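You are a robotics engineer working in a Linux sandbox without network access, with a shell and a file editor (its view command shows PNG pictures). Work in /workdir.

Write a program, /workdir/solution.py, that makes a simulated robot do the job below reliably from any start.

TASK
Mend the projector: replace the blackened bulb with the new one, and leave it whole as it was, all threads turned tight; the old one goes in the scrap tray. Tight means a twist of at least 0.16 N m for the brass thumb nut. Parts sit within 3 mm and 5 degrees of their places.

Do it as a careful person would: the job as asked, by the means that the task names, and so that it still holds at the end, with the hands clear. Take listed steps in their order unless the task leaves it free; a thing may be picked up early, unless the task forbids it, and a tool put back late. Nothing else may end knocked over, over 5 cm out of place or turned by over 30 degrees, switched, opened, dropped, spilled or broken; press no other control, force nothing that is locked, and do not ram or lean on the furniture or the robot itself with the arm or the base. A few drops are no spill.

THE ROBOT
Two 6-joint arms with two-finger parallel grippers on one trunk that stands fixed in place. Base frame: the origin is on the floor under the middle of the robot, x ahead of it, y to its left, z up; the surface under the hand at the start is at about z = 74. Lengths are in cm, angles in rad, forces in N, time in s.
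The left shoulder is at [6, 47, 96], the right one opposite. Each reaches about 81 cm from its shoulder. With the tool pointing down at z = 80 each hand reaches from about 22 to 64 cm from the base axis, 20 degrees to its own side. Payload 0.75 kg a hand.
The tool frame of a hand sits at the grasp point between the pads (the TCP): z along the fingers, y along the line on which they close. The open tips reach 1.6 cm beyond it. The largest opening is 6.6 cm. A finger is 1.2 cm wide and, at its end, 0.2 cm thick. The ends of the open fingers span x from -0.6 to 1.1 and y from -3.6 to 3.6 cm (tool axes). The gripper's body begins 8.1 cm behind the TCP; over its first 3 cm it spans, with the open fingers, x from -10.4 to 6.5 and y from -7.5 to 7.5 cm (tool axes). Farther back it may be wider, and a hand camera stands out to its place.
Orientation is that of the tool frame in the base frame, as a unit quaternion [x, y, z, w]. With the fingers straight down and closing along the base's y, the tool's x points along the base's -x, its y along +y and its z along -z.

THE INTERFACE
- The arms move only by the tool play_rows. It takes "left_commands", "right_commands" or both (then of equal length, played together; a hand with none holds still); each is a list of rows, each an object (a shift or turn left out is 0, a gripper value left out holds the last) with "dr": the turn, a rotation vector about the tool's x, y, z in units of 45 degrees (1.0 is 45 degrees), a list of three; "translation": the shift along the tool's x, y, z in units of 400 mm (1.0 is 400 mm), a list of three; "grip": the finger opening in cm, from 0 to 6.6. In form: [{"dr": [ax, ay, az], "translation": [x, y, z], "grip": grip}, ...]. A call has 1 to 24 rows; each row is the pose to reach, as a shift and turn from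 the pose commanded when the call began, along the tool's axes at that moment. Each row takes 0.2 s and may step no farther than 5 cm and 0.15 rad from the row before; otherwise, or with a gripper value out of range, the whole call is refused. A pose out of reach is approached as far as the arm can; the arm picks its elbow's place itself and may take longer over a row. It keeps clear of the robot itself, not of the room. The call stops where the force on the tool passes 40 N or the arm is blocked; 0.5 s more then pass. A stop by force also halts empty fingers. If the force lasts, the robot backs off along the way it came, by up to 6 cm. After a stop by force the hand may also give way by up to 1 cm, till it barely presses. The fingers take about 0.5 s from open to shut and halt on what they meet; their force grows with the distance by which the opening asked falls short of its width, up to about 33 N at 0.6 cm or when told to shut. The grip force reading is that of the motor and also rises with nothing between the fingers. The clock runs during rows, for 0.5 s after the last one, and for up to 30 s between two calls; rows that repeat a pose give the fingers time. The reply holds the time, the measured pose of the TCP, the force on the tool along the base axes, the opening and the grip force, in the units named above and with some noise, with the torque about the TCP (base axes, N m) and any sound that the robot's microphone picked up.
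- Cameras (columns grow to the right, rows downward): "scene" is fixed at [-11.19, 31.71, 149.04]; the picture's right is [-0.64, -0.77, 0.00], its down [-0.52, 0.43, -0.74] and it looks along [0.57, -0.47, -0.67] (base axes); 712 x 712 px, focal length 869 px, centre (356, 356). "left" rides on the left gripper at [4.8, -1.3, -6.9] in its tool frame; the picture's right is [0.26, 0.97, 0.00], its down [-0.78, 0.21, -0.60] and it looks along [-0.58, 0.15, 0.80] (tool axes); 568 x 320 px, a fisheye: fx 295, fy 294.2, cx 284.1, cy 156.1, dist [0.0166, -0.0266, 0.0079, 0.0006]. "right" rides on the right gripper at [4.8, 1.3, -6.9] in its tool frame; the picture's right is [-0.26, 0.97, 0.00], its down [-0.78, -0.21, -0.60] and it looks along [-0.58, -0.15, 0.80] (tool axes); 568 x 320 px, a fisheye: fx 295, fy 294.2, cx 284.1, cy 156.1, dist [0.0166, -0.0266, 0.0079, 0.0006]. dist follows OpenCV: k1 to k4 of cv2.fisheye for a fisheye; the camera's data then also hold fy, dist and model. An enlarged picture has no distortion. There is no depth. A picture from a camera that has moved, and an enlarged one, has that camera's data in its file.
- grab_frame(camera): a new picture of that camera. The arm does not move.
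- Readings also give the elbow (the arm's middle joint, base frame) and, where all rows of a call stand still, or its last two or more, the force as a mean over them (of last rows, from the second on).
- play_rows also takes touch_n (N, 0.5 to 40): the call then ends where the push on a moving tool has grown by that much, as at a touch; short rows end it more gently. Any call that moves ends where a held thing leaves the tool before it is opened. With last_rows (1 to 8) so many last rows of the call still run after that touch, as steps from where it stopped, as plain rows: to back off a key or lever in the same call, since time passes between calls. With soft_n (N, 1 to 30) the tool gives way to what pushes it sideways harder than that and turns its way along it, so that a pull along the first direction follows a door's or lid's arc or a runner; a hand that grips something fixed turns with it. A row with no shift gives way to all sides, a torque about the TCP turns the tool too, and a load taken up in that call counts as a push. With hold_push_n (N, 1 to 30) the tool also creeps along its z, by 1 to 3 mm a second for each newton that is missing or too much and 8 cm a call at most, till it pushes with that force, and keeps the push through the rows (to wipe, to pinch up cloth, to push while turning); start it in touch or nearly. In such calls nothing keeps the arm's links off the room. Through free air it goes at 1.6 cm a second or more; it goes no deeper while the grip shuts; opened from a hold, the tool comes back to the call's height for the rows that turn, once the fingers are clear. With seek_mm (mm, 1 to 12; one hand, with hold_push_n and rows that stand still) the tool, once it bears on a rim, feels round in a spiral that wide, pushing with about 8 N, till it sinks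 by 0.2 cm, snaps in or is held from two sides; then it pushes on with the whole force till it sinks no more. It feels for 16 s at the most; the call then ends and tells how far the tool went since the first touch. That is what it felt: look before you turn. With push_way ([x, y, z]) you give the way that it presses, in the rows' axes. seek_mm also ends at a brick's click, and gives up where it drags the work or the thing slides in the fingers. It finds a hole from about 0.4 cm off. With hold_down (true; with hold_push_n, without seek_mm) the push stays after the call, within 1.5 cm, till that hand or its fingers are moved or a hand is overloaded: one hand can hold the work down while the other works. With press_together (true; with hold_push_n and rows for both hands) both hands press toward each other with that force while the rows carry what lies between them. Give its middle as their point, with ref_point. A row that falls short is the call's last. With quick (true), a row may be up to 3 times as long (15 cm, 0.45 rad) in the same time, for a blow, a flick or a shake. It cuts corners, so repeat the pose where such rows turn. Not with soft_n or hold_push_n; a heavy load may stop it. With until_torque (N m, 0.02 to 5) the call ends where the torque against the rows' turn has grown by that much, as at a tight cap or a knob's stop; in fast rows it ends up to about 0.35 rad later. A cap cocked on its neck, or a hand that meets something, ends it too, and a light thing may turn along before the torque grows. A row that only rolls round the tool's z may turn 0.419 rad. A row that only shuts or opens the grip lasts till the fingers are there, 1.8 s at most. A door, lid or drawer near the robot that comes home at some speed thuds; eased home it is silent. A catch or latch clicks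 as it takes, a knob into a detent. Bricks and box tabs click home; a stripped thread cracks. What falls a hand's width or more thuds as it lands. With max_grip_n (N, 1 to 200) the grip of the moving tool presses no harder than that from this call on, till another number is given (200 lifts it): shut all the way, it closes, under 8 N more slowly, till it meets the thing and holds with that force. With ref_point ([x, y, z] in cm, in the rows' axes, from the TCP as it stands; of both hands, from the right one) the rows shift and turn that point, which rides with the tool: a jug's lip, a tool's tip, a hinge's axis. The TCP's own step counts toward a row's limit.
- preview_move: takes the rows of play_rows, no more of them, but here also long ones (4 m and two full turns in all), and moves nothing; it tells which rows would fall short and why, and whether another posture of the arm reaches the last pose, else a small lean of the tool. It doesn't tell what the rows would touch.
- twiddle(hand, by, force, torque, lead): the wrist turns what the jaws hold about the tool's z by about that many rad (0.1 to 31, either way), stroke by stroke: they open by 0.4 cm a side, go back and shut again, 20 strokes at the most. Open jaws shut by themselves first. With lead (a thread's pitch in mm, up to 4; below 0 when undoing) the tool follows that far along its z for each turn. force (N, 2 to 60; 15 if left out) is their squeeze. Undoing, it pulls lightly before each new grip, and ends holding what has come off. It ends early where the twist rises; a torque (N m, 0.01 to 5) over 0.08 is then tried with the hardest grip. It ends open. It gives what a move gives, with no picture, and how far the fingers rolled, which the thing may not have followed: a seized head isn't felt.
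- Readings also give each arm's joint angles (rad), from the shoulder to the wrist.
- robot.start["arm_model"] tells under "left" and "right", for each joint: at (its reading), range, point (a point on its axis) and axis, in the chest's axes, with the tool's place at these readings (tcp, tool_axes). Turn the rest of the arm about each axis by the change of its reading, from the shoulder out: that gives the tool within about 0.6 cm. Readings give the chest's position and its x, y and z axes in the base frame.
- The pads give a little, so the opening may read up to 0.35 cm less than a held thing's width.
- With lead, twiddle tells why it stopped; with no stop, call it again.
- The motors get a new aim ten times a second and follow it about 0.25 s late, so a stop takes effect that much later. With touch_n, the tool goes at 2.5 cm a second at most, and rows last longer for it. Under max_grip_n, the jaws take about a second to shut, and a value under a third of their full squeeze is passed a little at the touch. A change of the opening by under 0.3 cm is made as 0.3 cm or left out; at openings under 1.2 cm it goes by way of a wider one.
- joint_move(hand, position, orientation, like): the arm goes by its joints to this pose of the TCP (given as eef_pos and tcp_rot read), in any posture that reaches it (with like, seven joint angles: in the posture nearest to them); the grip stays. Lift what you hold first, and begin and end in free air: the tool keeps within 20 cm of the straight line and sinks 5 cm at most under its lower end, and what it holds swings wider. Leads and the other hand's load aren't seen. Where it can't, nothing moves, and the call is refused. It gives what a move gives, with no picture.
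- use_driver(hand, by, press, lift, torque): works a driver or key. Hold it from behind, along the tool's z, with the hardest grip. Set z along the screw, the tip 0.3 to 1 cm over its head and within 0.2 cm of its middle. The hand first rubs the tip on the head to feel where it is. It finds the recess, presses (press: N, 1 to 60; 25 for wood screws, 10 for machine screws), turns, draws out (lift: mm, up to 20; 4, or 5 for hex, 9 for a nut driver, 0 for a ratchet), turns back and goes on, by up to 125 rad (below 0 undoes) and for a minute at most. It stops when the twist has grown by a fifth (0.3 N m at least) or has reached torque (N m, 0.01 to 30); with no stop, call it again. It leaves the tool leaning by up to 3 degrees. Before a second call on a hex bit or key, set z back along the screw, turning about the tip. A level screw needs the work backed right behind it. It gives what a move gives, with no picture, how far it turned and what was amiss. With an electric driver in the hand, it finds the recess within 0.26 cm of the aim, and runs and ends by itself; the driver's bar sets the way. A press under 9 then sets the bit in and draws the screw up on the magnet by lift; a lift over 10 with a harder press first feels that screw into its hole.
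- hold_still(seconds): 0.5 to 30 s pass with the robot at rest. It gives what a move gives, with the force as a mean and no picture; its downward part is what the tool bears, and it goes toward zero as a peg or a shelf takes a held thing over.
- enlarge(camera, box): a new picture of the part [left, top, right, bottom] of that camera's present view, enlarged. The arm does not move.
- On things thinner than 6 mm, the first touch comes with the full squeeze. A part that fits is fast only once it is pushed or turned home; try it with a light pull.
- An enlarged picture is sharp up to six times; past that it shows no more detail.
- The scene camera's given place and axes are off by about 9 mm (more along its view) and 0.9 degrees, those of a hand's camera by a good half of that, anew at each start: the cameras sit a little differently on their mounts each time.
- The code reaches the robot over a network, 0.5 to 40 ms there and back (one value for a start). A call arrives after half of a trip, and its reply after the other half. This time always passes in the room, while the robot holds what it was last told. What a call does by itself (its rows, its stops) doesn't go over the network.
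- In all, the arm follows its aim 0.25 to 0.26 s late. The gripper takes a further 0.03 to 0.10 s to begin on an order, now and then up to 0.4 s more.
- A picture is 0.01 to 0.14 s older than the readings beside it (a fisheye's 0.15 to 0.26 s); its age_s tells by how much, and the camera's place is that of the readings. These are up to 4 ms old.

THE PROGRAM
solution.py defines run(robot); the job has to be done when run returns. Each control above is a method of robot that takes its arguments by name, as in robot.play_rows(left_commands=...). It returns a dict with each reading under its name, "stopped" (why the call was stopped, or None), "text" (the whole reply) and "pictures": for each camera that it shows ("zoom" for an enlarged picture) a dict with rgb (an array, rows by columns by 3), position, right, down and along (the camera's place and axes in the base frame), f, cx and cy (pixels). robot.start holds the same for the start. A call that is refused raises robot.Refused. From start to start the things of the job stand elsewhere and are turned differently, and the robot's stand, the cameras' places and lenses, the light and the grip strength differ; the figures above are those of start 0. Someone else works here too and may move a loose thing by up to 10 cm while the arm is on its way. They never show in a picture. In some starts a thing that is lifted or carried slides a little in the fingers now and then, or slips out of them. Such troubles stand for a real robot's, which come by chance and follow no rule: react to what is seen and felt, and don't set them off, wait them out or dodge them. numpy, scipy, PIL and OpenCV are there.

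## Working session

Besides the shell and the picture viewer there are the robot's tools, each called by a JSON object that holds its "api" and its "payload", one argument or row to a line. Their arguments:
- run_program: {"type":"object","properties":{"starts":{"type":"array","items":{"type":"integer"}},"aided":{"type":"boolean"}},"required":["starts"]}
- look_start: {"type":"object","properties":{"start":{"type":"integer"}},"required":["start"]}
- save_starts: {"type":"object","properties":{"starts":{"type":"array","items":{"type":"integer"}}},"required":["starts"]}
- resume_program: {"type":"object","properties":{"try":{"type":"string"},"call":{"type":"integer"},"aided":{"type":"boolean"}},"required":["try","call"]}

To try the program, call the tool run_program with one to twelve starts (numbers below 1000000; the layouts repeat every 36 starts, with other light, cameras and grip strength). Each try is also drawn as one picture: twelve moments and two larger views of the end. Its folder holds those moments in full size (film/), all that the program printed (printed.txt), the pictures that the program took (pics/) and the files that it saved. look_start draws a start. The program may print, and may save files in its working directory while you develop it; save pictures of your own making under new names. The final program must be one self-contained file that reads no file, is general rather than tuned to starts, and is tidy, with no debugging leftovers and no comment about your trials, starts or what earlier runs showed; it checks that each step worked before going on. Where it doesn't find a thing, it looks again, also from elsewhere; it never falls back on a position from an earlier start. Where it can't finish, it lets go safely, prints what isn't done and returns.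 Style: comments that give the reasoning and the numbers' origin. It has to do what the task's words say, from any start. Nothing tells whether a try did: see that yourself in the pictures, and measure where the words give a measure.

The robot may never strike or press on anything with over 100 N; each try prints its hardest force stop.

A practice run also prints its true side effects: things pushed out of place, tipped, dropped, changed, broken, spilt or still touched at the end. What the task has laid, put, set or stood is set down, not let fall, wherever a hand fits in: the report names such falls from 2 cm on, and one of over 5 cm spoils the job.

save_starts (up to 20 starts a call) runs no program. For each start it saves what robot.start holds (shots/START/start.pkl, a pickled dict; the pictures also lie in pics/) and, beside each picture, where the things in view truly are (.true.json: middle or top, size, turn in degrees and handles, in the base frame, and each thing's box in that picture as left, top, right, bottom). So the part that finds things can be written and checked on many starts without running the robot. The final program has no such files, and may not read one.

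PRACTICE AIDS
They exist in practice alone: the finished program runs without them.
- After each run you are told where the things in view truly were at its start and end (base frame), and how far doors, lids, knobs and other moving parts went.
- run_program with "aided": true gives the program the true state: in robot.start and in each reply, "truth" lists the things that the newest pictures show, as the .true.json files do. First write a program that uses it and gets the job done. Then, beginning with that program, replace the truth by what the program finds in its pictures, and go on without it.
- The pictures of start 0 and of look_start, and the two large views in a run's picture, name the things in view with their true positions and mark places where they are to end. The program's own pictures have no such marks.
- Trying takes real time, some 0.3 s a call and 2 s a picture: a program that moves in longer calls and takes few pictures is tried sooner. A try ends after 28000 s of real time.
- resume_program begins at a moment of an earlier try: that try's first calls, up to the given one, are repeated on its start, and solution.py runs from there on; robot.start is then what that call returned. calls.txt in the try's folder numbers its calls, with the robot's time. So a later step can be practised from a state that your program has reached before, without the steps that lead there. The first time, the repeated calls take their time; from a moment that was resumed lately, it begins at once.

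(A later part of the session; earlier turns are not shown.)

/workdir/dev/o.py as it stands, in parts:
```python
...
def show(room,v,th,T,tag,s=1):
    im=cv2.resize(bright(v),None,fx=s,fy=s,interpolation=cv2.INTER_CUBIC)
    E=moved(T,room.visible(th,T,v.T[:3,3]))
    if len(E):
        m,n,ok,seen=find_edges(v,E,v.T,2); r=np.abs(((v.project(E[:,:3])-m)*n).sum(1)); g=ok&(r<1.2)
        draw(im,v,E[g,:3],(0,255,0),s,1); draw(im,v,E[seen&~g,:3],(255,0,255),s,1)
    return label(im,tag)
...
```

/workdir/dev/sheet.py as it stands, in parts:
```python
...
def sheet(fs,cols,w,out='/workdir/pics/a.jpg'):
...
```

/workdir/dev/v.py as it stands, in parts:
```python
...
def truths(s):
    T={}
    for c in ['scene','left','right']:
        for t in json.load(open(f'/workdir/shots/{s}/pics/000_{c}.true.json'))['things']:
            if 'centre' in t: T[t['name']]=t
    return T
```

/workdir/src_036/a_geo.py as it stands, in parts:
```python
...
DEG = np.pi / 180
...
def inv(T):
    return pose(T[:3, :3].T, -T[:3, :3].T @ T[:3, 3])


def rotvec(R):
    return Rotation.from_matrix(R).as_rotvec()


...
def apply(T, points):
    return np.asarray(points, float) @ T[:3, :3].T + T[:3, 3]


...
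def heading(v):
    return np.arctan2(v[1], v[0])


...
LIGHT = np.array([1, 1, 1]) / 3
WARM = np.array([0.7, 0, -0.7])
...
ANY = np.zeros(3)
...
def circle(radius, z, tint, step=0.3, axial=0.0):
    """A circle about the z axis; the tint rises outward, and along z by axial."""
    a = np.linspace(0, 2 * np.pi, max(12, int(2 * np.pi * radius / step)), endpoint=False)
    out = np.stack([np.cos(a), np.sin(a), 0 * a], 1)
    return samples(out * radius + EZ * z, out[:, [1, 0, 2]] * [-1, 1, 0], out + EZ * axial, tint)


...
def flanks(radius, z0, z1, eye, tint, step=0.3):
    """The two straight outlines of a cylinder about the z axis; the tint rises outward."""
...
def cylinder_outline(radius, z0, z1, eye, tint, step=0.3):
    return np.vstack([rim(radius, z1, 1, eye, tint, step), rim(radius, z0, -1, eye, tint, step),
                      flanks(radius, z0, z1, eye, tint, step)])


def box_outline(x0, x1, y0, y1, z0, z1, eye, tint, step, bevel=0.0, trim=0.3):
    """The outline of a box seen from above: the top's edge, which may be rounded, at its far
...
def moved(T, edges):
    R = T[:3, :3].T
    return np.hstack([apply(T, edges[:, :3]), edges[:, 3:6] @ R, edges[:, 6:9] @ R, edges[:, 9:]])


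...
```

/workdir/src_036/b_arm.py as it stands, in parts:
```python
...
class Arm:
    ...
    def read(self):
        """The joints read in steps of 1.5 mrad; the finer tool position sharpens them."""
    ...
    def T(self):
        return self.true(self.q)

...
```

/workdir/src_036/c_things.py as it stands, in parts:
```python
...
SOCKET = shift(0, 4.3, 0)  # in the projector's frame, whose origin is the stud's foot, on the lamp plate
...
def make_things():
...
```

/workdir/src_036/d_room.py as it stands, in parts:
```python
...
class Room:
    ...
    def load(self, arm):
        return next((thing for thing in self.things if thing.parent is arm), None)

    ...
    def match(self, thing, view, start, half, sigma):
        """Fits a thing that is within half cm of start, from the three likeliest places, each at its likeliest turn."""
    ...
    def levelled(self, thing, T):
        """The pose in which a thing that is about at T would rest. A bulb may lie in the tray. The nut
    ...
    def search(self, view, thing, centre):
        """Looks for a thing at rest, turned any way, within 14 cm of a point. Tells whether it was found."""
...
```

View /workdir/runs/036_start230/film.png

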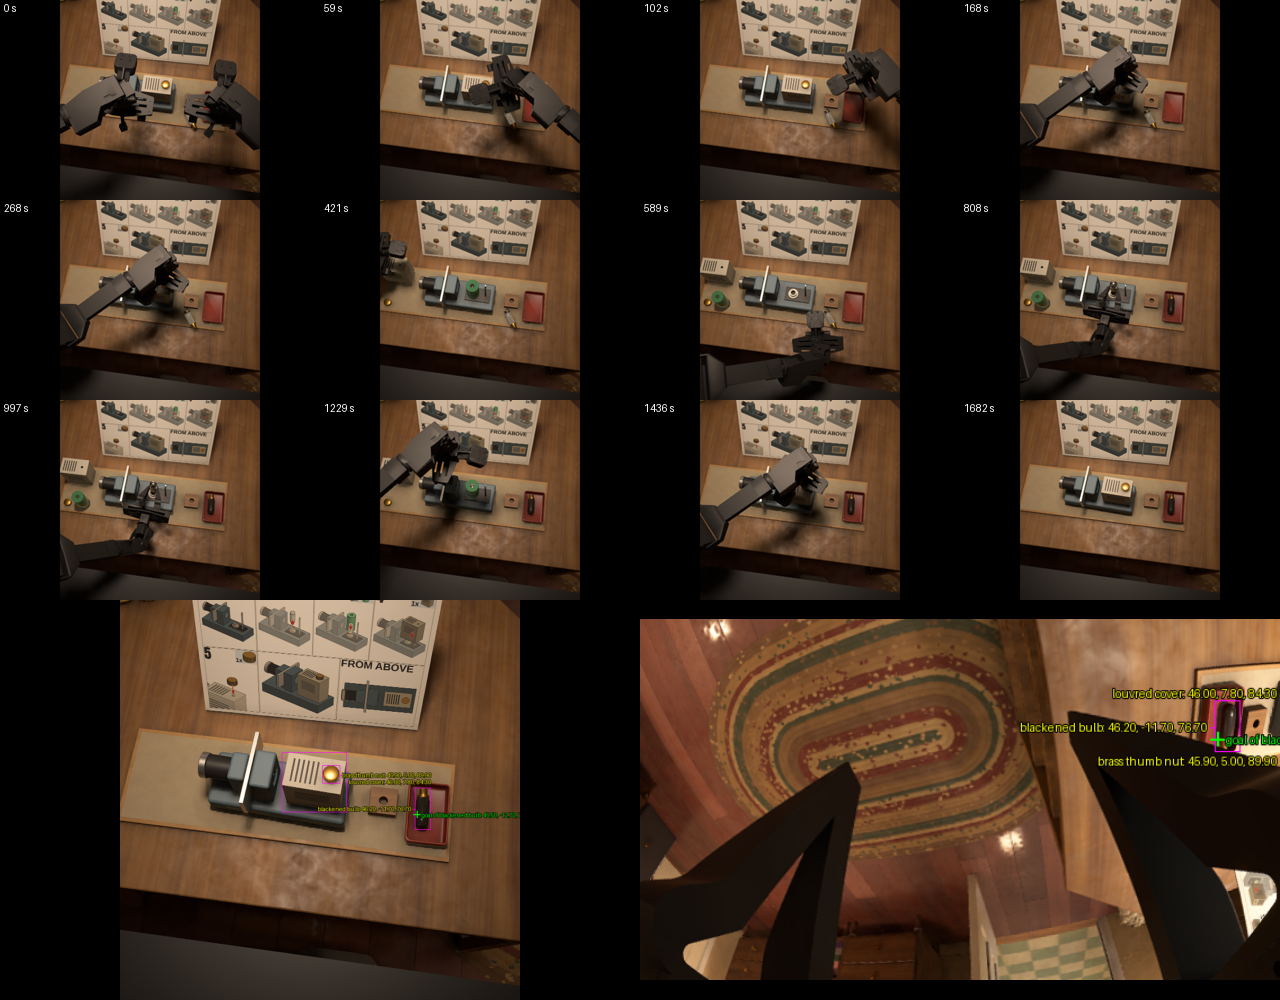

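```bash
cd /workdir; cat dev/t.sh; cat dev/w.py; cat src/z_dev.py; grep -n "Could not\|put_back\|insert" runs/035_start188/trace.txt | head -20
```

```text
#!/bin/bash
# t.sh RUN FROM TO [EXCLUDE] : trace lines by call number
awk -v a=$2 -v b=$3 '{n=substr($1,2)+0; if (n>=a && n<=b) print}' /workdir/runs/$1/trace.txt | grep -Ev "${4:-seated}" | sed -E 's/  +/ /g; s/\[ /[/g; s/ \]/]/g; s/^\[([0-9]+) [0-9]+s\]/\1/; s/TRUE //; s/([^0-9])0\.([0-9])/\1.\2/g; s/ d \[[^]]*\] \[[^]]*\]//' | cut -c1-${W:-150}
# w.py RUN SIDE THING A B : pad, width, force and truth of a thing per call
exec(open('/workdir/dev/v.py').read())
import re
run,side,name,a,b=sys.argv[1:6]; s=int(re.search(r'start(\d+)',run).group(1)); o=np.array(truths(s%36)['brass thumb nut']['centre'])*[1,1,0]
L=pickle.load(open(f'runs/{run}/log.pkl','rb'))
for i in range(int(a),int(b)+1):
    n,kw,d=L[i-1]; e=d['est'][side]; T=e['T']
    tr=[f"{np.round(np.array(t['centre'])-o,1)} y{t['yaw']:.0f} t{t['tilt']}" for t in d.get('truth') or [] if name in t['name'] and 'centre' in t]
    rows=kw.get(side+'_commands',[])
    print(i,n[:4],len(rows),kw.get('max_grip_n',''),f"{d.get('time_s',0):.1f}",apply(T,PAD),'w',e['width'],d.get(side+'_finger_force',''),d.get(side+'_contact_force',''),*tr,*[l for l in d['text'].splitlines() if l.startswith('heard')])


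# ---- development only
import pickle, time as _time, copyreg, traceback
np.set_printoptions(precision=2, suppress=True, linewidth=200)
LOG = []; OFFSET = [0]; JOB = [None]; TRUTH = {}
def say(*a):
    with open('trace.txt', 'a') as f: print(f'[{len(LOG) + OFFSET[0]} {JOB[0].link.reading["time_s"] if JOB[0] and JOB[0].link.reading else 0:.0f}s]', *a, file=f)
_call = Link.call
def _logged(self, name, **kw):
    r = _call(self, name, **kw)
    d = dict(r); d['pictures'] = {c: {k: v for k, v in p.items() if k != 'rgb'} for c, p in r.get('pictures', {}).items()}
    d['est'] = {a.side: dict(T=a.T, q=a.q.copy(), mount=a.mount.copy(), width=a.width, aim=a.aim.copy()) for a in self.arms}
    d['extra'] = []
    if d['pictures']: d['things'] = [(t.name, None if t.local is None else t.T, getattr(t.parent, 'name', None) or getattr(t.parent, 'side', None)) for t in JOB[0].things]
    LOG.append((name, kw, d))
    for t in r.get('truth') or []:
        if 'centre' in t: TRUTH[t['name']] = (t, len(LOG))
    if r.get('stopped'): say('STOP', name, r['stopped'])
    for l in r['text'].splitlines():
        if l.startswith('heard'): say(l)
    return r
Link.call = _logged
NAMES = {'projector': ('projector', (0, 9.8, 2.6)), 'cover': ('louvred cover', (0, 2.8, -4.9)), 'nut': ('brass thumb nut', (0, 0, .75)), 'heat glass': ('green heat glass', (0, 0, -4.3)),
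         'old bulb': ('blackened bulb', (0, 0, 0)), 'new bulb': ('new bulb', (0, 0, 0)), 'tray': ('scrap tray', (0, 0, 1.1))}
def vs_truth(th, T=None):
    n, c = NAMES[th.name]; T = th.T if T is None else T
    if n not in TRUTH or TRUTH[n][1] < len(LOG) or not hasattr(JOB[0], 'origin'): return ''
    t = TRUTH[n][0]; p = np.array(t['centre']) - JOB[0].origin
    return f"TRUE {p} y{t['yaw']:.0f} t{t['tilt']} err {apply(T, c) - p}"
def brief(T): return f"{T[:3, 3]} rot {rotvec(T[:3, :3]) / DEG}"
def wrap(cls, name, after):
    f = getattr(cls, name)
    def g(self, *a, **k):
        t = _time.process_time(); r = f(self, *a, **k); after(self, r, _time.process_time() - t, *a, **k); return r
    setattr(cls, name, g)
def _note(th, fit, tag):
    for e in LOG[::-1]:
        if e[2]['pictures']: e[2]['extra'].append((th.name, fit.T, fit.good, fit.shown, fit.score, tag)); break
def _match(self, fit, dt, th, view, start, half, sigma):
    _note(th, fit, 'match'); say(' match', th.name, 'OK' if fit.sure else 'NO', fit.good, fit.shown, f'{fit.score:.2f}', 'd', between(start, fit.T)[3:], between(start, fit.T)[:3] / DEG, vs_truth(th, fit.T))
wrap(Room, 'match', _match)
_fit = Room.fit; LAST = [None]
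def _fit2(self, th, *a, **k):
    fit = _fit(self, th, *a, **k); LAST[0] = max([fit] + ([LAST[0]] if LAST[0] else []), key=lambda f: f.good); return fit
Room.fit = _fit2
_sl = Room.sight_load
def _sight_load(self, view, arm):
    th = self.load(arm); before = th.local; LAST[0] = None; r = _sl(self, view, arm); fit = LAST[0]; _note(th, fit, 'load'); d = between(before, th.local)
    say(' load', th.name, 'OK' if r else 'NO', fit.good, fit.shown, f'{fit.score:.2f}', 'd', d[3:], d[:3] / DEG, 'w', arm.width, vs_truth(th)); return r
Room.sight_load = _sight_load
wrap(Room, 'sight', lambda s, r, dt, view, th, half: th.parent and say(' seated', th.name, th.local[:3, 3] - th.seat[:3, 3], vs_truth(th)))
wrap(Room, 'search', lambda s, r, dt, view, th, c: say('search', th.name, r, c, f'{dt:.1f}s', brief(th.T) if r else ''))
wrap(Room, 'place_camera', lambda s, r, dt, view, half: say('camera', f'{dt:.1f}s', r and (r.good, r.shown, between(view.T, r.T)[3:], between(view.T, r.T)[:3] / DEG)))
wrap(Room, 'calibrate', lambda s, r, dt, arm, half: say('calibrated', arm.side, r, arm.faults / DEG, arm.base[:3, 3], 'resid', [np.linalg.norm(between(f.T, arm.true(q) @ arm.mount)[3:]).round(2).item() for q, f, _ in arm.sightings]))
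wrap(Arm, 'measure_mount', lambda s, r, dt: say('mount', s.side, r, s.mount[:3, 3]))
wrap(Room, 'travel', lambda s, r, dt, arm, T: say('travel', arm.side, T[:3, 3], 'q', arm.q, 'err', between(T, arm.T)[3:], f'{dt:.1f}s'))
wrap(Arm, 'advance', lambda s, r, dt, T, step=0.3: say(' advance', s.side, T[:3, 3], f'short {r:.2f}', 'F', s.force, 'err', between(T, s.T)[3:]))
wrap(Arm, 'push', lambda s, r, dt, force, **k: say(' push', s.side, force, 'at', s.T[:3, 3], 'F', s.force, 'w', s.width))
wrap(Arm, 'spin', lambda s, r, dt, reading, *a, **k: say(' spun', s.side, f'{s.q[5]:.3f} lag {s.aim[5] - s.q[5]:.3f} twist {JOB[0].twist(s):.3f}', 'F', s.force, 'w', s.width, 'pad', apply(inv(JOB[0].nut.T) @ s.T, PAD), vs_truth(JOB[0].nut)[:34]))
wrap(Handler, 'pinch', lambda s, r, dt, arm, th, g, sq: say('pinch', th.name, arm.width, 'pad in thing', apply(inv(th.T) @ arm.T, PAD)))
wrap(Handler, 'set_down', lambda s, r, dt, arm, goal: say('set down', brief(goal), f'rise {np.arcsin(np.clip(goal[2, 2], -1, 1)) / DEG:.0f}'))
wrap(Handler, 'plan', lambda s, r, dt, th, *a: say('plan', th.name, f'{r.cost:.1f} {dt:.1f}s', r.arm and (r.arm.side, f'lean {angle_between(r.grasp.T[:3, 2], -EZ) / DEG:.0f}', apply(r.grasp.T, PAD))))
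wrap(Job, 'comes_off', lambda s, r, dt, arm: say(' pull', r, [round(float(e[2]['est'][arm.side]['T'][2, 3]), 2) for e in LOG[-3:]], vs_truth(s.nut)))
wrap(Job, 'wrench', lambda s, r, dt, arm: say(' wrench', f'{r:.3f}', [int(1000 * e[2][arm.side + '_wrist_torque'][2]) for e in LOG[-21:] if e[0] == 'play_rows'], 'grip', LOG[-1][2][arm.side + '_finger_force'], vs_truth(s.nut)[:30], TRUTH.get('projector', [{}])[0].get('yaw')))
_cl = Handler.check_load
def _check_load(self, arm):
    r = _cl(self, arm); th = self.load(arm); d = between(self.projector.T @ th.seat, th.T)[3:]
    if np.hypot(*d[:2]) < 1 and d[2] < 1.75: say('  height', th.name, f'{d[2]:.2f}', vs_truth(th)[:24])
    return r
Handler.check_load = _check_load
def dump(): pickle.dump(LOG, open('log.pkl', 'wb'))
def save_state(name, obj):
    link = obj.link
    robot, reading, link.robot, link.reading = link.robot, link.reading, None, None
    import io, zlib
    class P(pickle.Pickler):
        def reducer_override(self, o):
            if isinstance(o, (Grasp, Plan)): return (type(o), tuple(o))
            if isinstance(o, Thing): return (copyreg._reconstructor, (type(o), object, None), {k: v for k, v in o.__dict__.items() if k in ('name', 'parent', 'local', 'grasp', 'lost', 'upset')})
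            if globals().get(type(o).__name__) is type(o) and not isinstance(o, type): return (copyreg._reconstructor, (type(o), object, None), o.__dict__)
            return NotImplemented
        def persistent_id(self, o):
            if isinstance(o, type) and globals().get(o.__name__) is o: return o.__name__
            if isinstance(o, np.ndarray) and o.size > 50000: return (o.shape, o.dtype.str)
    f = io.BytesIO(); P(f).dump(obj); open(f'{name}_{len(LOG) + OFFSET[0]}.state', 'wb').write(zlib.compress(f.getvalue()))
    link.robot, link.reading = robot, reading
def load_state(robot, blob, n):
    import io, zlib, base64
    class U(pickle.Unpickler):
        def persistent_load(self, p): return globals()[p] if isinstance(p, str) else np.zeros(p[0], p[1])
    job = U(io.BytesIO(zlib.decompress(base64.b64decode(blob)))).load()
    for t, fresh in [(t, f) for t in job.things for f in make_things() if f.name == t.name]:
        for k, v in fresh.__dict__.items(): t.__dict__.setdefault(k, v)
    job.link.robot = robot; job.link.reading = robot.start; OFFSET[0] = n
    return job
_run, _Job, _attempt = run, Job, attempt
ORDER = ['calib', 'find the', 'unscrew', 'set the nut', 'set the cover', 'set the heat', 'pull', 'lay', 'stand', 'press', 'put the heat', 'put the cover', 'put the nut', 'turn', '']
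SEEN = set()
class Enough(BaseException): pass
def attempt(job, name, step):
    i = [name.startswith(o) for o in ORDER].index(True)
    if i not in SEEN: save_state(f's{i}', job); SEEN.add(i)
    if i >= globals().get('UNTIL', 99): raise Enough
    say('=====', i, name); dump()
    def logged():
        try: step()
        except Trouble as e: say('TROUBLE', e); raise
        except Exception: say('TROUBLE', traceback.format_exc()); raise
    return _attempt(job, name, logged)
def run(robot):
    job = JOB[0] = load_state(robot, BLOB, NCALL) if 'BLOB' in globals() else Job(robot)
    for t in robot.start.get('truth') or []:
        if 'nut' in t['name'] and 'centre' in t and not hasattr(job, 'origin'): job.origin = np.array(t['centre']) * [1, 1, 0]
    if 'FIX' in globals(): exec(FIX)
    job.__class__.__new__ = lambda cls, *a: job if a else object.__new__(cls); job.__class__.__init__ = lambda *a: None
    try: _run(robot)
    except Enough: print('stopped early')
    except Exception: say(traceback.format_exc()); raise
    finally: dump()
```

```bash
cd /workdir; grep -n "=====\|TROUBLE" runs/035_start188/trace.txt | cut -c1-100 | tail -12; 
```

```text
265:[452 895s] ===== 9 press the new bulb home
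280:[479 941s] ===== 10 put the heat glass back
299:[550 1041s] ===== 11 put the cover back
342:[714 1272s] TROUBLE the cover does not go into its seat
343:[718 1279s] ===== 4 set the cover aside
349:[732 1306s] ===== 11 put the cover back
374:[832 1453s] ===== 12 put the nut on the stud
394:[874 1518s] ===== 13 turn the nut tight
463:[990 1772s] ===== 14 empty the left hand
464:[990 1772s] ===== 14 empty the right hand
465:[990 1772s] ===== 14 take the left hand away
467:[992 1779s] ===== 14 take the right hand away
```

```bash
cd /workdir; W=170 dev/t.sh 035_start188 550 832 "zzz"
```

```text
550 ===== 11 put the cover back
550 plan cover 2.2 .0s ('left', 'lean 13', array([0. , 2.8, -3.]))
551 travel left [.14 10.69 97.97] q [.88 .43 1.24 -.04 1.47 -.71] err [-.02 -.08 .2] .1s
553 match projector OK 164 205 .86 [0. 9.8 82.6] y-90 t0 err [.25 -.03 -.2]
555 travel left [4.85 31.77 88.74] q [.52 .3 1.78 -.25 1.18 2.16] err [.13 -.04 .16] .1s
556 match cover OK 180 184 1.00 [5. 33. 79.9] y89 t0 err [-.12 -.07 .05]
558 match cover OK 187 187 1.00 [5. 33. 79.9] y89 t0 err [-.13 -.07 .09]
568 advance left [4.87 33.01 83.45] short -.07 F [-2.7 1.3 1.5] err [-.17 -.1 -.09]
569 pinch cover 5.73 pad in thing [.14 2.89 -3.08]
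571 load cover OK 152 161 .96 w 5.73 [5. 32.8 82.5] y89 t1 err [-.09 -.14 .08]
574 travel left [-.08 2.77 99.29] q [.93 .53 1.05 .1 1.39 -.72] err [-.15 0. -.15] .8s
575 load cover OK 155 161 .99 w 5.73 [-.2 2.7 95.7] y-93 t0 err [-0. .13 .08]
596 advance left [-.07 2.77 89.39] short .04 F [.3 -.5 .8] err [.06 .12 .04]
608 advance left [-.07 2.77 86.99] short 1.33 F [1.1 2. 13.8] err [.05 -.09 1.33]
609 load cover OK 152 162 .95 w 5.73 [-.1 2.6 84.9] y-92 t0 err [.09 .11 .06]
609 height cover .81 [-.1 2.6 84.9] y-
619 advance left [-.07 2.79 86.99] short 1.36 F [2.2 -1.9 10.9] err [.06 -.1 1.36]
620 load cover OK 156 163 .95 w 5.73 [0. 2.6 84.9] y-92 t1 err [.01 .1 .1]
620 height cover .87 [0. 2.6 84.9] y-
632 advance left [-.14 2.79 86.98] short 1.37 F [.6 .8 7.7] err [.1 -.1 1.38]
633 load cover OK 151 163 .94 w 5.73 [-.1 2.6 84.9] y-91 t1 err [.07 .07 .11]
633 height cover .89 [-.1 2.6 84.9] y-
646 advance left [.01 2.79 86.98] short 1.36 F [-.8 2.4 11.9] err [.22 -.13 1.35]
647 load cover OK 155 162 .93 w 5.73 [.2 2.6 85.] y-93 t1 err [.06 .04 -.01]
647 height cover .87 [.2 2.6 85.] y-
659 advance left [-.09 2.98 86.98] short 1.28 F [1.3 .5 6.7] err [.06 -.07 1.28]
660 load cover OK 150 160 .98 w 5.73 [0. 2.8 84.9] y-92 t1 err [-.02 .08 .01]
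660 height cover .79 [0. 2.8 84.9] y-
668 advance left [-.05 2.64 86.98] short 1.94 F [3. -2.9 6.6] err [.04 -.29 1.93]
669 load cover OK 161 164 .99 w 5.73 [0. 2.1 85.5] y-93 t2 err [.02 .04 .04]
669 height cover 1.50 [0. 2.1 85.5] y-
681 advance left [-.24 2.86 87.01] short 1.76 F [.7 -1.8 6.6] err [.12 -.26 1.75]
682 load cover OK 149 162 -.13 w 5.73 [-.1 2.3 85.4] y-93 t4 err [-.04 -.05 -.25]
682 height cover 1.38 [-.1 2.3 85.4] y-
691 advance left [.15 2.59 87.26] short 1.76 F [1.8 -2.3 6.6] err [.06 -.14 1.77]
692 load cover OK 102 159 .63 w 5.73 [.2 2.6 85.7] y-93 t2 err [.1 .12 .33]
692 height cover 1.55 [.2 2.6 85.7] y-
702 advance left [-.15 3.21 86.64] short 2.03 F [.6 .5 10.3] err [.18 -.06 2.02]
703 load cover OK 156 161 .97 w 5.73 [0. 2.9 85.3] y-92 t5 err [.04 .07 .08]
703 height cover 1.46 [0. 2.9 85.3] y-
712 advance left [-.02 2.33 86.92] short 1.90 F [2.8 -4. 8.3] err [-.03 -.1 1.91]
713 load cover OK 155 160 .99 w 5.73 [-.1 2.1 85.5] y-92 t3 err [.05 .14 .05]
713 height cover 1.52 [-.1 2.1 85.5] y-
714 TROUBLE the cover does not go into its seat
718 ===== 4 set the cover aside
720 travel left [4.7 33.16 85.67] q [.44 .3 1.89 -.15 .99 2.06] err [-.03 -.08 -.01] 1.0s
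721 load cover OK 162 167 .99 w 5.73 [4.7 33. 81.5] y91 t1 err [-.03 -.07 .07]
729 advance left [4.71 33.09 81.48] short 2.56 F [-3.5 1. 14.9] err [.06 -.04 2.57]
732 match cover OK 165 167 .97 [4.8 33. 79.9] y90 t0 err [-.09 -.01 .04]
732 set down [4.7 35.8 84.8] rot [0. 0. 180.] rise 90
732 ===== 11 put the cover back
732 plan cover 2.1 .0s ('left', 'lean 1', array([0. , 2.8, -3.]))
734 travel left [.29 10.7 97.82] q [.88 .43 1.24 -.05 1.47 -.75] err [0. .07 -.17] .1s
735 match projector OK 160 202 .87 [0. 9.7 82.6] y-90 t0 err [-.15 -.02 -.22]
737 travel left [4.71 33.28 88.84] q [.4 .21 1.87 -.06 1.05 1.96] err [.02 -.32 .48] .1s
738 match cover OK 171 173 .98 [4.8 33. 79.9] y90 t0 err [-.07 -.03 .05]
740 match cover OK 172 172 .98 [4.8 33. 79.9] y90 t0 err [-.07 -.04 .07]
752 advance left [4.73 33.36 83.38] short -.12 F [.7 -.2 1.9] err [.02 -.07 -.12]
753 pinch cover 5.73 pad in thing [-0. 2.92 -3.13]
755 load cover OK 153 158 .99 w 5.73 [4.9 32.9 82.3] y90 t0 err [-.1 -.07 .12]
757 travel left [-.02 2.39 99.16] q [.99 .71 .72 -.04 1.69 -.58] err [-.2 -.11 .4] .3s
758 load cover OK 154 159 .99 w 5.73 [-.2 2.5 96.] y-89 t1 err [.04 .12 .09]
780 advance left [-.02 2.38 89.5] short -.50 F [-.1 -1.9 .3] err [.04 .11 -.5]
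790 advance left [-.02 2.38 87.1] short 1.38 F [1.8 -3.2 6.1] err [.11 -.05 1.38]
791 load cover OK 154 159 .92 w 5.73 [.1 2.6 84.9] y-89 t1 err [0. .04 .1]
791 height cover .87 [.1 2.6 84.9] y-
803 advance left [-.02 2.39 87.1] short 1.34 F [-.7 1. 9.6] err [.08 -.02 1.34]
804 load cover OK 155 159 .96 w 5.73 [0. 2.6 84.9] y-88 t0 err [.09 .07 .06]
804 height cover .82 [0. 2.6 84.9] y-
815 advance left [-.09 2.4 87.1] short 1.39 F [2.6 -2.5 10.5] err [.08 -.04 1.39]
816 load cover OK 153 159 .93 w 5.73 [-.1 2.6 84.9] y-87 t1 err [.1 .05 .11]
816 height cover .88 [-.1 2.6 84.9] y-
829 advance left [.04 2.41 87.1] short .76 F [1.4 -2. 8.1] err [.03 .06 .76]
830 load cover OK 153 157 .99 w 5.73 [0. 2.7 84.3] y-90 t0 err [.08 .08 .09]
830 height cover .24 [0. 2.7 84.3] y-
832 ===== 12 put the nut on the stud
832 plan nut 4.6 .7s ('left', 'lean 4', array([0. , -0. , .5]))
```

```bash
cd /workdir; for r in runs/030_* runs/035_*; do echo -n "$(basename $r): "; for t in "new bulb" "heat glass" "cover" "nut"; do echo -n "$t $(grep -c "height $t" $r/trace.txt); "; done; echo; done; cat dev/v.py; cat dev/o.py; ls dev
```

```text
030_start112: new bulb 1; heat glass 1; cover 4; nut 1; 
030_start116: new bulb 1; heat glass 1; cover 4; nut 1; 
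030_start118: new bulb 1; heat glass 1; cover 1; nut 1; 
030_start119: new bulb 3; heat glass 1; cover 3; nut 1; 
030_start120: new bulb 3; heat glass 1; cover 2; nut 0; 
030_start121: new bulb 2; heat glass 1; cover 2; nut 1; 
030_start122: new bulb 3; heat glass 1; cover 1; nut 1; 
030_start126: new bulb 2; heat glass 2; cover 1; nut 1; 
030_start127: new bulb 3; heat glass 1; cover 1; nut 2; 
030_start133: new bulb 1; heat glass 1; cover 1; nut 55; 
030_start134: new bulb 0; heat glass 0; cover 0; nut 0; 
030_start135: new bulb 2; heat glass 1; cover 1; nut 1; 
035_start180: new bulb 1; heat glass 2; cover 2; nut 1; 
035_start183: new bulb 2; heat glass 1; cover 2; nut 2; 
035_start185: new bulb 3; heat glass 1; cover 1; nut 1; 
035_start186: new bulb 1; heat glass 1; cover 5; nut 1; 
035_start188: new bulb 1; heat glass 2; cover 14; nut 2; 
035_start190: new bulb 3; heat glass 1; cover 2; nut 1; 
035_start193: new bulb 1; heat glass 2; cover 5; nut 1; 
035_start198: new bulb 1; heat glass 1; cover 1; nut 1; 
035_start199: new bulb 2; heat glass 1; cover 2; nut 2; 
035_start206: new bulb 0; heat glass 0; cover 0; nut 0; 
035_start210: new bulb 1; heat glass 3; cover 1; nut 1; 
035_start215: new bulb 2; heat glass 1; cover 4; nut 1; 
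import sys,pickle,json,glob,time,numpy as np,cv2
from PIL import Image
for _f in ('a_geo','b_arm','c_things','d_room','e_job','f_job'):
    try: exec(compile(open(f'/workdir/src/{_f}.py').read(),_f,'exec'))
    except FileNotFoundError: pass
np.set_printoptions(precision=2,suppress=True,linewidth=200)
def shots(run,only=None):
    L=pickle.load(open(f'/workdir/runs/{run}/log.pkl','rb'))
    fs=[f for f in sorted(glob.glob(f'/workdir/runs/{run}/pics/*.png'),key=lambda f:int(f.split('/')[-1].split('_')[0])) if '/000_' not in f]
    cs=[(i+1,n,kw,d) for i,(n,kw,d) in enumerate(L) if d['pictures']]
    out={}
    for f,(i,n,kw,d) in zip(fs[-len(cs):],cs):
        k=int(f.split('/')[-1].split('_')[0])
        if only and k not in only: continue
        p=dict(list(d['pictures'].values())[0]); p['rgb']=np.array(Image.open(f).convert('RGB'))
        v=View(p); v.raw=p["rgb"]; v.cam=kw['camera']; v.call=i; v.est=d['est']; v.truth=d.get('truth'); v.kind=n; v.extra=d.get('extra')
        if v.cam!='scene':
            e=d['est'][v.cam]; v.T=e['T']@e['mount']
            if n=='grab_frame':
                a=Arm.__new__(Arm); a.lens=v; a.width=e['width']; a.mount=e['mount']; v.mask=a.finger_mask()
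        out[k]=v
    return out
def bright(v,g=0.6): return (255*(v.raw/255.)**g).astype(np.uint8)
def draw(im,v,P,col=(0,255,255),s=1,r=1,T=None):
    for u in v.project(P,T):
        if np.all(np.abs(u)<5000): cv2.circle(im,tuple(int(x) for x in (u+.5)*s*16-8),int(r*16),col,-1,cv2.LINE_AA,4)
def sheet(ims,cols,name='a',q=88):
    h=max(i.shape[0] for i in ims); w=max(i.shape[1] for i in ims); rows=(len(ims)+cols-1)//cols
    S=np.zeros((rows*h,cols*w,3),np.uint8)
    for k,i in enumerate(ims): S[k//cols*h:k//cols*h+i.shape[0],k%cols*w:k%cols*w+i.shape[1]]=i
    Image.fromarray(S).save(f'/workdir/pics/{name}.jpg',quality=q)
def label(im,t): cv2.putText(im,str(t),(3,13),0,0.45,(0,255,0),1,cv2.LINE_AA); return im
class FakeRobot:
    class Refused(Exception): pass
    def __init__(s,n): s.start=pickle.load(open(f'/workdir/shots/{n}/start.pkl','rb'))
def truths(s):
    T={}
    for c in ['scene','left','right']:
        for t in json.load(open(f'/workdir/shots/{s}/pics/000_{c}.true.json'))['things']:
            if 'centre' in t: T[t['name']]=t
    return T
# o.py COLS SCALE run:call,call ... -> overlay of the logged best fit (green good, magenta bad)
exec(open('/workdir/dev/v.py').read())
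def room_at(v,d):
    room=Room(FakeRobot(0)); N={t.name:t for t in room.things}
    for a in room.arms:
        e=d['est'][a.side]; a.mount=e['mount']; a.width=e['width']; a.q=e['q']; a.base=np.eye(4); a.base=e['T']@inv(a.T)
    for n,T,p in d['things']:
        t=N[n]
        if T is None: t.local=None; t.parent=None
        else: t.set(T,None if p is None else N.get(p) or room.arms[p=='right'])
    return room,N
def load(run,calls):
    L=pickle.load(open(f'/workdir/runs/{run}/log.pkl','rb'))
    off=int(open(f'/workdir/runs/{run}/trace.txt').readline().split()[0][1:])
    fs={int(f.split('/')[-1].split('_')[0]):f for f in glob.glob(f'/workdir/runs/{run}/pics/*.png')}
    fs=[fs[k] for k in sorted(fs) if k>0]
    cs=[(i+1+off,n,kw,d) for i,(n,kw,d) in enumerate(L) if d['pictures']]
    for f,(i,n,kw,d) in zip(fs[-len(cs):],cs):
        if calls is not None and i not in calls: continue
        p=dict(list(d['pictures'].values())[0]); p['rgb']=np.array(Image.open(f).convert('RGB'))
        v=View(p); v.raw=p["rgb"]; v.cam=kw['camera']; v.call=i; v.extra=d['extra']; v.truth=d.get('truth'); v.run=run; v.d=d
        room,N=room_at(v,d); a=room.arms[v.cam=='right']; v.arm=a
        v.T=a.T@a.mount; v.mask=a.finger_mask()
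        yield v,room,N
def show(room,v,th,T,tag,s=1):
    im=cv2.resize(bright(v),None,fx=s,fy=s,interpolation=cv2.INTER_CUBIC)
    E=moved(T,room.visible(th,T,v.T[:3,3]))
    if len(E):
        m,n,ok,seen=find_edges(v,E,v.T,2); r=np.abs(((v.project(E[:,:3])-m)*n).sum(1)); g=ok&(r<1.2)
        draw(im,v,E[g,:3],(0,255,0),s,1); draw(im,v,E[seen&~g,:3],(255,0,255),s,1)
    return label(im,tag)
def crop(im,v,T,s,w,h):
    u=(v.project(T[:3,3])*s).astype(int); x=int(np.clip(u[0]-w//2,0,im.shape[1]-w)); y=int(np.clip(u[1]-h//2,0,im.shape[0]-h))
    return im[y:y+h,x:x+w].copy()
if __name__=='__main__':
    cols,s=int(sys.argv[1]),float(sys.argv[2]); ims=[]
    for a in sys.argv[3:]:
        run,calls=a.split(':')
        for v,room,N in load(run,[int(c) for c in calls.split(',')]):
            if not v.extra: ims.append(label(bright(v),f'{run} {v.call}')); continue
            n,T,good,shown,score,tag=max(v.extra,key=lambda e:e[2]*e[4]); tag=f'{run[4:]} {v.call} {n} {good}/{shown} {score:.2f}'
            im=show(room,v,N[n],T,tag,s)
            ims.append(im if s==1 else label(crop(im,v,T,s,400,320),tag))
    sheet(ims,cols)
bank.pkl
bank.py
base.py
c1.py
c2.py
c3.py
cam.py
common.py
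crops.py
e1.py
e2.py
edge.py
h1.py
h2.py
h3.py
k.py
k1.py
k2.py
kin.py
l.py
lg.py
m1.py
m2.py
m3.py
m4.py
m5.py
m6.py
m7.py
mm.py
mm2.py
n.sh
n1.py
o.py
o2.py
old_bulb.py
ov.py
p1.py
p2.py
p3.py
p4.py
p5.py
q1.py
q2.py
r1.py
s1.py
sheet.py
sub.py
t.sh
t1.py
t10.py
t11.py
t2.pkl
t2.py
t3.py
t4.pkl
t4.py
t5.py
t6.pkl
t6.py
t7.py
t8.py
t9.py
v.py
w.py
w1.py
```

```bash
cd /workdir; cat > dev/i1.py <<'E'
# i1.py THING GLOB.. : per insertion attempt, estimated offset from the seat (x,y,yaw,tilt) and height
exec(open('/workdir/dev/v.py').read())
import re
name=sys.argv[1]; seat={t.name:t for t in make_things()}[name].seat
c={'cover':(0,2.8,-9.8),'heat glass':(0,0,-8.6),'new bulb':(0,0,-3.8),'nut':(0,0,0)}[name]
for r in sorted(sum((glob.glob('runs/'+g) for g in sys.argv[2:]),[])):
    L=pickle.load(open(r+'/log.pkl','rb')); out=[]
    for l in open(r+'/trace.txt'):
        if f'height {name}' in l:
            n=int(l.split()[0][1:]); d=L[n-1][2]; T={a:b for a,b,_ in d['things']}
            fit=[e for e in d['extra'] if e[5]=='load'][-1][1]
            S=T['projector']@seat; D=inv(S)@fit; p=apply(D,c)-c
            out.append(f"({p[0]*10:.1f} {p[1]*10:.1f}"+(f" y{heading(D[:3,0])/DEG:.1f}" if name=='cover' else '')+f" t{np.arccos(min(1,D[2,2]))/DEG:.0f} h{p[2]*10:.0f})")
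    print(r[5:].replace('_start',' '),*out)
E
OMP_NUM_THREADS=1 python3 dev/i1.py cover '030_*' '035_*'
```

```text
030 112 (1.7 -6.8 y0.0 t3 h13) (-0.1 0.6 y-0.2 t0 h6) (0.0 -0.1 y1.9 t0 h7) (0.5 1.0 y-1.5 t0 h1)
030 116 (0.8 -0.7 y0.4 t0 h8) (2.2 0.4 y-0.5 t1 h5) (0.8 -2.5 y1.5 t0 h8) (2.7 -1.5 y-1.0 t0 h2)
030 118 (1.1 -0.5 y0.1 t0 h2)
030 119 (0.7 1.1 y0.4 t1 h6) (0.5 -0.5 y-0.1 t0 h8) (1.0 1.1 y1.7 t0 h2)
030 120 (2.9 0.8 y-0.2 t1 h5) (2.7 0.6 y-0.2 t1 h2)
030 121 (2.1 -2.2 y-0.0 t1 h15) (0.2 2.0 y-0.1 t1 h3)
030 122 (0.8 1.3 y0.3 t1 h1)
030 126 (0.5 0.1 y0.3 t0 h2)
030 127 (-0.5 0.2 y0.3 t0 h1)
030 133 (0.8 1.0 y-0.1 t1 h2)
030 134
030 135 (0.1 1.2 y-0.2 t1 h2)
035 180 (2.7 0.4 y0.3 t1 h8) (1.0 1.3 y1.5 t1 h2)
035 183 (-1.6 1.2 y0.3 t0 h8) (0.8 0.2 y-0.0 t0 h2)
035 185 (0.8 1.1 y0.5 t0 h2)
035 186 (1.7 0.1 y0.2 t0 h8) (1.1 0.3 y1.0 t1 h5) (0.9 0.5 y1.5 t1 h5) (3.1 -0.9 y-1.0 t0 h8) (0.9 0.3 y0.8 t0 h2)
035 188 (0.8 -0.5 y0.3 t0 h8) (0.9 -1.0 y0.1 t0 h9) (0.4 -1.4 y1.6 t0 h9) (3.6 -1.6 y-0.8 t0 h9) (0.4 0.6 y0.2 t0 h8) (1.5 -8.3 y-0.0 t2 h14) (0.5 28.8 y-0.1 t28 h12) (4.0 4.9 y-1.1 t6 h19) (1.1 -2.4 y0.8 t5 h13) (0.3 -7.5 y0.0 t2 h14) (1.2 -0.6 y-0.1 t0 h9) (1.3 0.0 y0.6 t0 h8) (0.3 -0.5 y1.5 t0 h9) (1.0 1.3 y-1.3 t1 h3)
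035 190 (2.7 -7.4 y0.1 t3 h14) (0.6 0.2 y-0.2 t1 h2)
035 193 (0.9 0.3 y0.0 t1 h5) (1.5 -1.5 y-0.1 t0 h8) (1.5 -1.5 y1.5 t0 h8) (3.1 -1.1 y-1.1 t0 h8) (0.4 1.5 y0.0 t1 h2)
035 198 (-1.0 1.3 y0.5 t0 h1)
035 199 (1.1 0.0 y1.4 t1 h5) (0.8 0.2 y1.4 t0 h2)
035 206
035 210 (0.5 1.6 y0.1 t1 h2)
035 215 (0.4 0.0 y0.3 t0 h8) (0.2 0.4 y0.1 t1 h8) (-0.1 -0.7 y1.5 t0 h8) (1.7 1.2 y-1.7 t1 h2)
```

```bash
cd /workdir; cat > dev/i2.py <<'E'
# projector fit before the cover goes back, against the cover as seen once seated
import sys; _a=sys.argv; __name__='x'
exec(open('/workdir/dev/o.py').read())
import re,os
def cases():
    for r in sorted(glob.glob('runs/03[057]_*')):
        run=r[5:]; t=open(r+'/trace.txt').read().split('put the cover back')
        if len(t)<2 or 'height cover' not in t[-1]: continue
        a=int(re.search(r'\[(\d+) \d+s\]  match projector',t[-1]).group(1)); b=int(re.findall(r'\[(\d+) \d+s\]   height cover',t[-1])[-1])
        (v,room,N),(w,_,_)=load(run,[a,b])
        yield run,v,room,N,[e for e in w.extra if e[5]=='load'][-1][1],w
if _a[0].endswith('i2.py'):
  R=[];ims=[]
  for run,v,room,N,C,w in cases():
    P=room.projector; row=[]
    start=room.levelled(P,P.T)
    f=room.match(P,v,start,1.5,P.spread); f0=f
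    def rel(T): D=inv(T@room.cover.seat)@C; p=(apply(D,(0,2.8,-9.8))-(0,2.8,-9.8))*10; return [*p,heading(D[:3,0])/DEG]
    row+=rel(f.T)
    row+=rel(room.fit(P,v,room.levelled(P,f.T),P.spread*[.3,.3,1,1,1,.2],0.2).T)
    e=room.glass.edges; room.glass.edges=lambda eye:np.zeros((0,12))
    row+=rel(room.fit(P,v,room.levelled(P,f.T),P.spread,0.2).T)
    room.glass.edges=e
    ty=[t['yaw']+90 for t in v.truth if t['name']=='projector' and 'yaw' in t]+[np.nan]; cy=[t['yaw']+90 for t in w.truth if 'cover' in t['name'] and 'yaw' in t]+[np.nan]
    row+=[heading(f.T[:3,0])/DEG-ty[0],heading(C[:3,0])/DEG-cy[0],*rotvec(f.T[:3,:3])[:2]/DEG]
    R.append(row); print(run[9:],' '.join(f'{x:.1f}' for x in row),np.round(v.T[:3,3]))
    if len(ims)<4 and run[9:] in('188','186','193','215'): ims.append(show(room,v,P,f.T,run,1.3))
  R=np.array(R); print(np.nanmean(R,0)); print(np.nanstd(R,0)); sheet(ims,2)
E
OMP_NUM_THREADS=1 python3 dev/i2.py
```

```text
112 0.5 1.0 1.2 -1.5 1.1 -1.1 0.4 -1.0 0.8 1.1 -0.1 -1.2 1.1 -0.4 -0.4 -0.2 [ -2.  17. 105.]
116 2.7 -1.5 1.6 -1.0 2.7 -2.1 -0.4 -0.9 2.6 -1.3 -1.0 -0.9 0.6 -0.4 -0.5 0.1 [ -2.  16. 105.]
118 1.1 -0.5 2.4 0.1 1.1 -1.9 0.9 -0.6 1.3 0.2 0.6 -0.5 0.1 0.3 -0.3 0.1 [ -1.  16. 106.]
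119 1.0 1.1 2.3 1.7 1.2 -0.3 0.7 1.7 1.4 1.2 0.5 0.3 -1.4 0.3 -0.3 0.0 [ -1.  16. 105.]
120 2.7 0.6 2.3 -0.2 2.7 -1.1 0.6 -0.5 2.8 0.1 0.2 -0.9 0.0 -0.2 -0.4 0.1 [ -1.  16. 105.]
121 0.2 2.0 2.7 -0.1 0.4 0.2 0.9 -1.1 0.9 1.3 0.4 -0.8 0.9 -0.2 -0.4 -0.2 [ -2.  16. 105.]
122 0.8 1.3 1.5 0.3 1.0 -0.3 0.4 0.3 0.8 1.1 -0.1 -0.1 -0.3 -0.1 -0.4 -0.1 [ -1.  15. 104.]
126 0.5 0.1 1.6 0.3 0.7 -0.5 0.6 0.1 0.4 -0.7 0.0 -0.0 -0.2 0.0 -0.0 -0.2 [ -1.  16. 105.]
127 -0.5 0.2 1.1 0.3 -0.0 -1.0 -0.5 0.2 -0.1 1.2 -1.1 -0.4 -0.8 -0.5 -0.2 -0.1 [ -2.  15. 106.]
133 0.8 1.0 1.8 -0.1 0.7 -0.8 0.9 -0.5 1.0 1.3 0.5 -0.9 0.4 0.4 -0.4 -0.0 [ -1.  15. 105.]
135 0.1 1.2 2.4 -0.2 0.3 -0.4 0.9 -0.7 0.6 1.4 0.3 -0.7 0.9 -0.3 -0.4 -0.2 [ -1.  16. 104.]
180 1.0 1.3 2.2 1.5 1.1 -0.4 0.4 1.4 1.4 1.4 -0.3 0.6 -2.1 0.4 -0.4 0.0 [ -1.  16. 105.]
183 0.8 0.2 1.7 -0.0 0.7 -0.7 0.5 0.2 0.9 1.5 0.1 -0.5 0.2 0.2 -0.2 0.2 [ -1.  16. 104.]
185 0.8 1.1 2.2 0.5 1.1 -0.6 0.5 0.1 1.6 1.4 0.0 -0.7 0.0 0.5 -0.4 -0.2 [ -1.  16. 104.]
186 0.9 0.3 2.2 0.8 1.1 -0.6 0.1 0.8 1.8 -1.0 -0.2 -0.3 -0.9 -0.1 -0.5 -0.0 [ -3.  17. 104.]
188 1.0 1.3 2.6 -1.3 1.2 -0.2 1.0 -1.1 0.9 0.7 0.3 -1.3 1.1 -0.2 -0.3 -0.0 [ -1.  16. 104.]
190 0.6 0.2 1.8 -0.2 0.8 -1.5 0.2 -0.4 1.0 0.7 -0.1 -0.6 0.4 0.2 -0.4 0.1 [ -1.  16. 105.]
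193 0.4 1.5 2.1 0.0 0.6 0.2 0.8 -0.0 0.0 2.1 0.4 1.1 -0.4 -0.4 -0.3 -0.1 [ -0.  16. 105.]
198 -1.0 1.3 1.4 0.5 -1.3 0.4 0.5 0.4 -1.7 0.4 0.0 0.1 -0.7 -0.2 -0.2 0.2 [ -0.  15. 104.]
199 0.8 0.2 1.5 1.4 0.7 -0.7 0.4 1.4 1.1 -0.4 0.1 0.4 -1.6 -0.2 -0.2 0.2 [ -1.  16. 105.]
210 0.5 1.6 1.7 0.1 0.3 0.2 0.4 -0.9 0.2 1.8 0.2 -0.4 -0.1 0.0 -0.4 0.0 [ -2.  16. 105.]
215 1.7 1.2 1.9 -1.7 1.7 -0.4 0.4 -1.5 1.9 0.9 -0.1 -1.4 1.5 -0.2 -0.5 0.1 [ -2.  15. 105.]
[ 0.8   0.75  1.91  0.05  0.9  -0.61  0.48 -0.12  0.99  0.74  0.03 -0.42 -0.06 -0.05 -0.34 -0.  ]
[0.82 0.77 0.45 0.86 0.8  0.64 0.38 0.86 0.92 0.9  0.41 0.61 0.9  0.29 0.12 0.14]
```

View /workdir/pics/a.jpg

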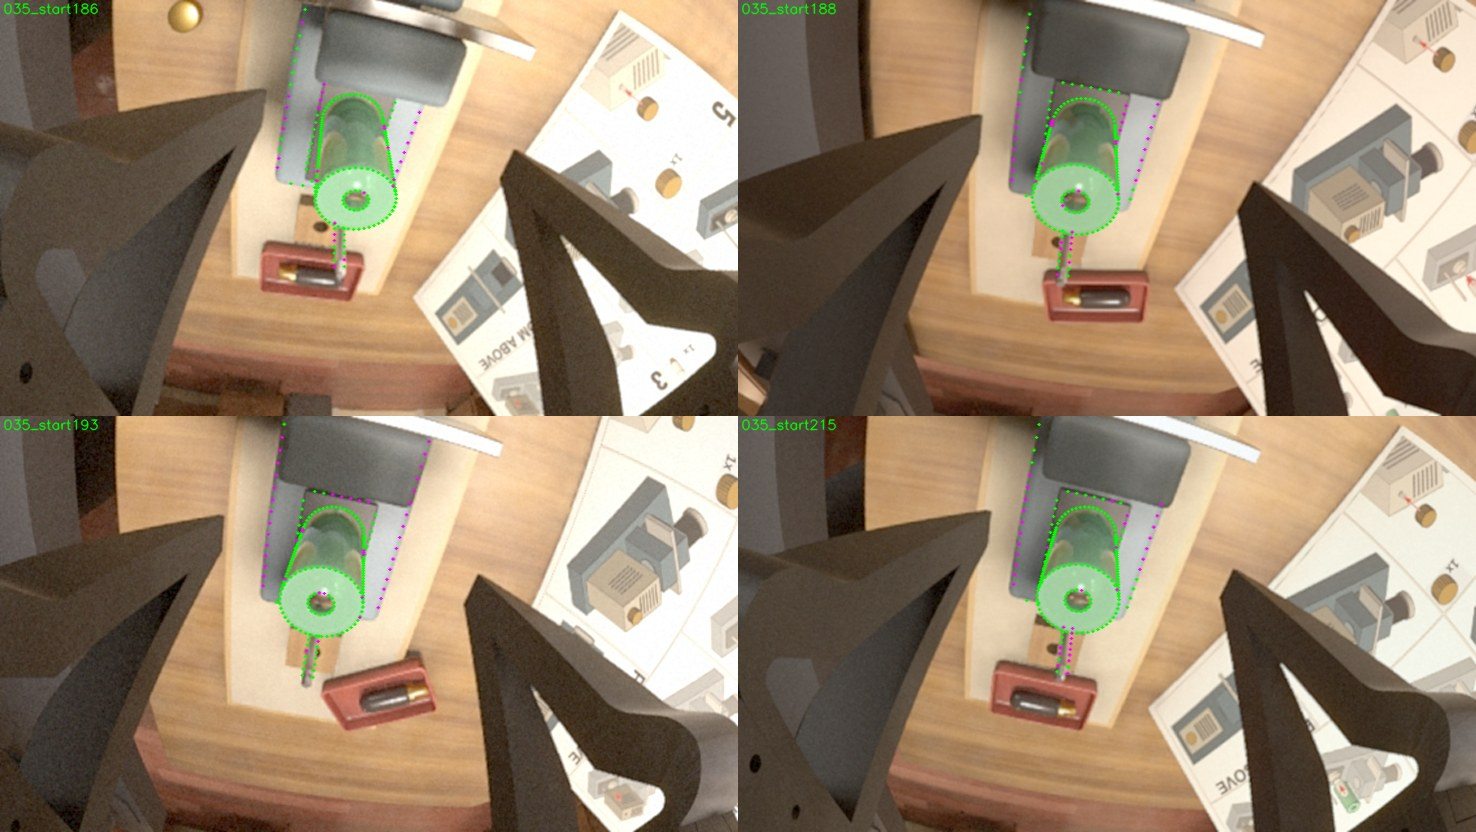

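```bash
cd /workdir; cat > dev/i3.py <<'E'
exec(open('/workdir/dev/i2.py').read())
C_=list(cases())
def edges_with(y1=7.05,st=0.9,pt=0.6):
    def f(eye):
        over = apply(inv(SOCKET), eye)
        socket = np.vstack([cylinder_outline(1.75, 0, 0.5, over, -LIGHT), circle(0.8, 1.5, LIGHT, 0.25)])
        return np.vstack([box_outline(-4.8, 4.8, -3, 22.7, -5, -0.6, eye, WARM, st, bevel=0.6, trim=0.8),
                      box_outline(-2.5, 2.5, -1.6, y1, -0.6, 0, eye, ANY, pt), moved(SOCKET, socket), flanks(0.3, 3, 10, eye, ANY, 0.5)])
    return f
for kw in ({},dict(y1=7.2),dict(st=0.45,pt=0.4)):
  R=[];ims=[]
  for run,v,room,N,C,w in C_:
    P=room.projector; P.edges=edges_with(); room.glass.edges=glass_edges
    if not hasattr(v,'f0'): v.f0=room.match(P,v,room.levelled(P,P.T),1.5,P.spread)
    room.glass.edges=lambda eye:np.zeros((0,12)); P.edges=edges_with(**kw)
    f=room.fit(P,v,room.levelled(P,v.f0.T),P.spread,0.25)
    o=np.array(truths(int(run[9:])%36)['brass thumb nut']['centre'])*[1,1,0]
    tp=[t for t in v.truth if t['name']=='projector' and 'centre' in t][0]; tc=[t for t in w.truth if 'cover' in t['name'] and 'centre' in t][0]
    D=inv(f.T@room.cover.seat)@C; p=(apply(D,(0,2.8,-9.8))-(0,2.8,-9.8))*10
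    R.append([*p,heading(D[:3,0])/DEG,*10*(apply(f.T,(0,9.8,2.6))-tp['centre']+o),heading(f.T[:3,0])/DEG-tp['yaw']-90,*10*(apply(C,(0,2.8,-4.9))-tc['centre']+o),f.share,f.good,f.sure,*rotvec(f.T[:3,:3])[:2]/DEG,*rotvec(C[:3,:3])[:2]/DEG])
  R=np.array(R,float); print(kw); print(R.mean(0)); print(R.std(0))
E
OMP_NUM_THREADS=1 python3 dev/i3.py
```

```text
{}
[ 0.99  0.74  0.03 -0.42 -0.91 -0.48  0.39  0.41  0.43  0.77  0.39  0.61 41.23  1.    0.03 -0.06  0.01 -0.  ]
[0.92 0.9  0.41 0.61 1.28 0.92 0.13 0.78 0.45 0.73 0.37 0.05 4.26 0.   0.01 0.1  0.25 0.23]
{'y1': 7.2}
[ 1.01  0.54 -0.04 -0.45 -0.98 -0.27  0.45  0.45  0.43  0.77  0.39  0.59 38.45  1.    0.01 -0.06  0.01 -0.  ]
[0.88 0.84 0.47 0.69 1.32 0.66 0.15 0.83 0.45 0.73 0.37 0.05 4.48 0.   0.01 0.09 0.25 0.23]
{'st': 0.45, 'pt': 0.4}
[ 0.87  0.55 -0.46 -0.51 -0.94 -0.3   0.92  0.5   0.43  0.77  0.39  0.62 67.27  1.    0.05 -0.13  0.01 -0.  ]
[0.91 0.89 0.53 0.63 1.29 0.88 0.32 0.79 0.45 0.73 0.37 0.05 7.04 0.   0.02 0.12 0.25 0.23]
```

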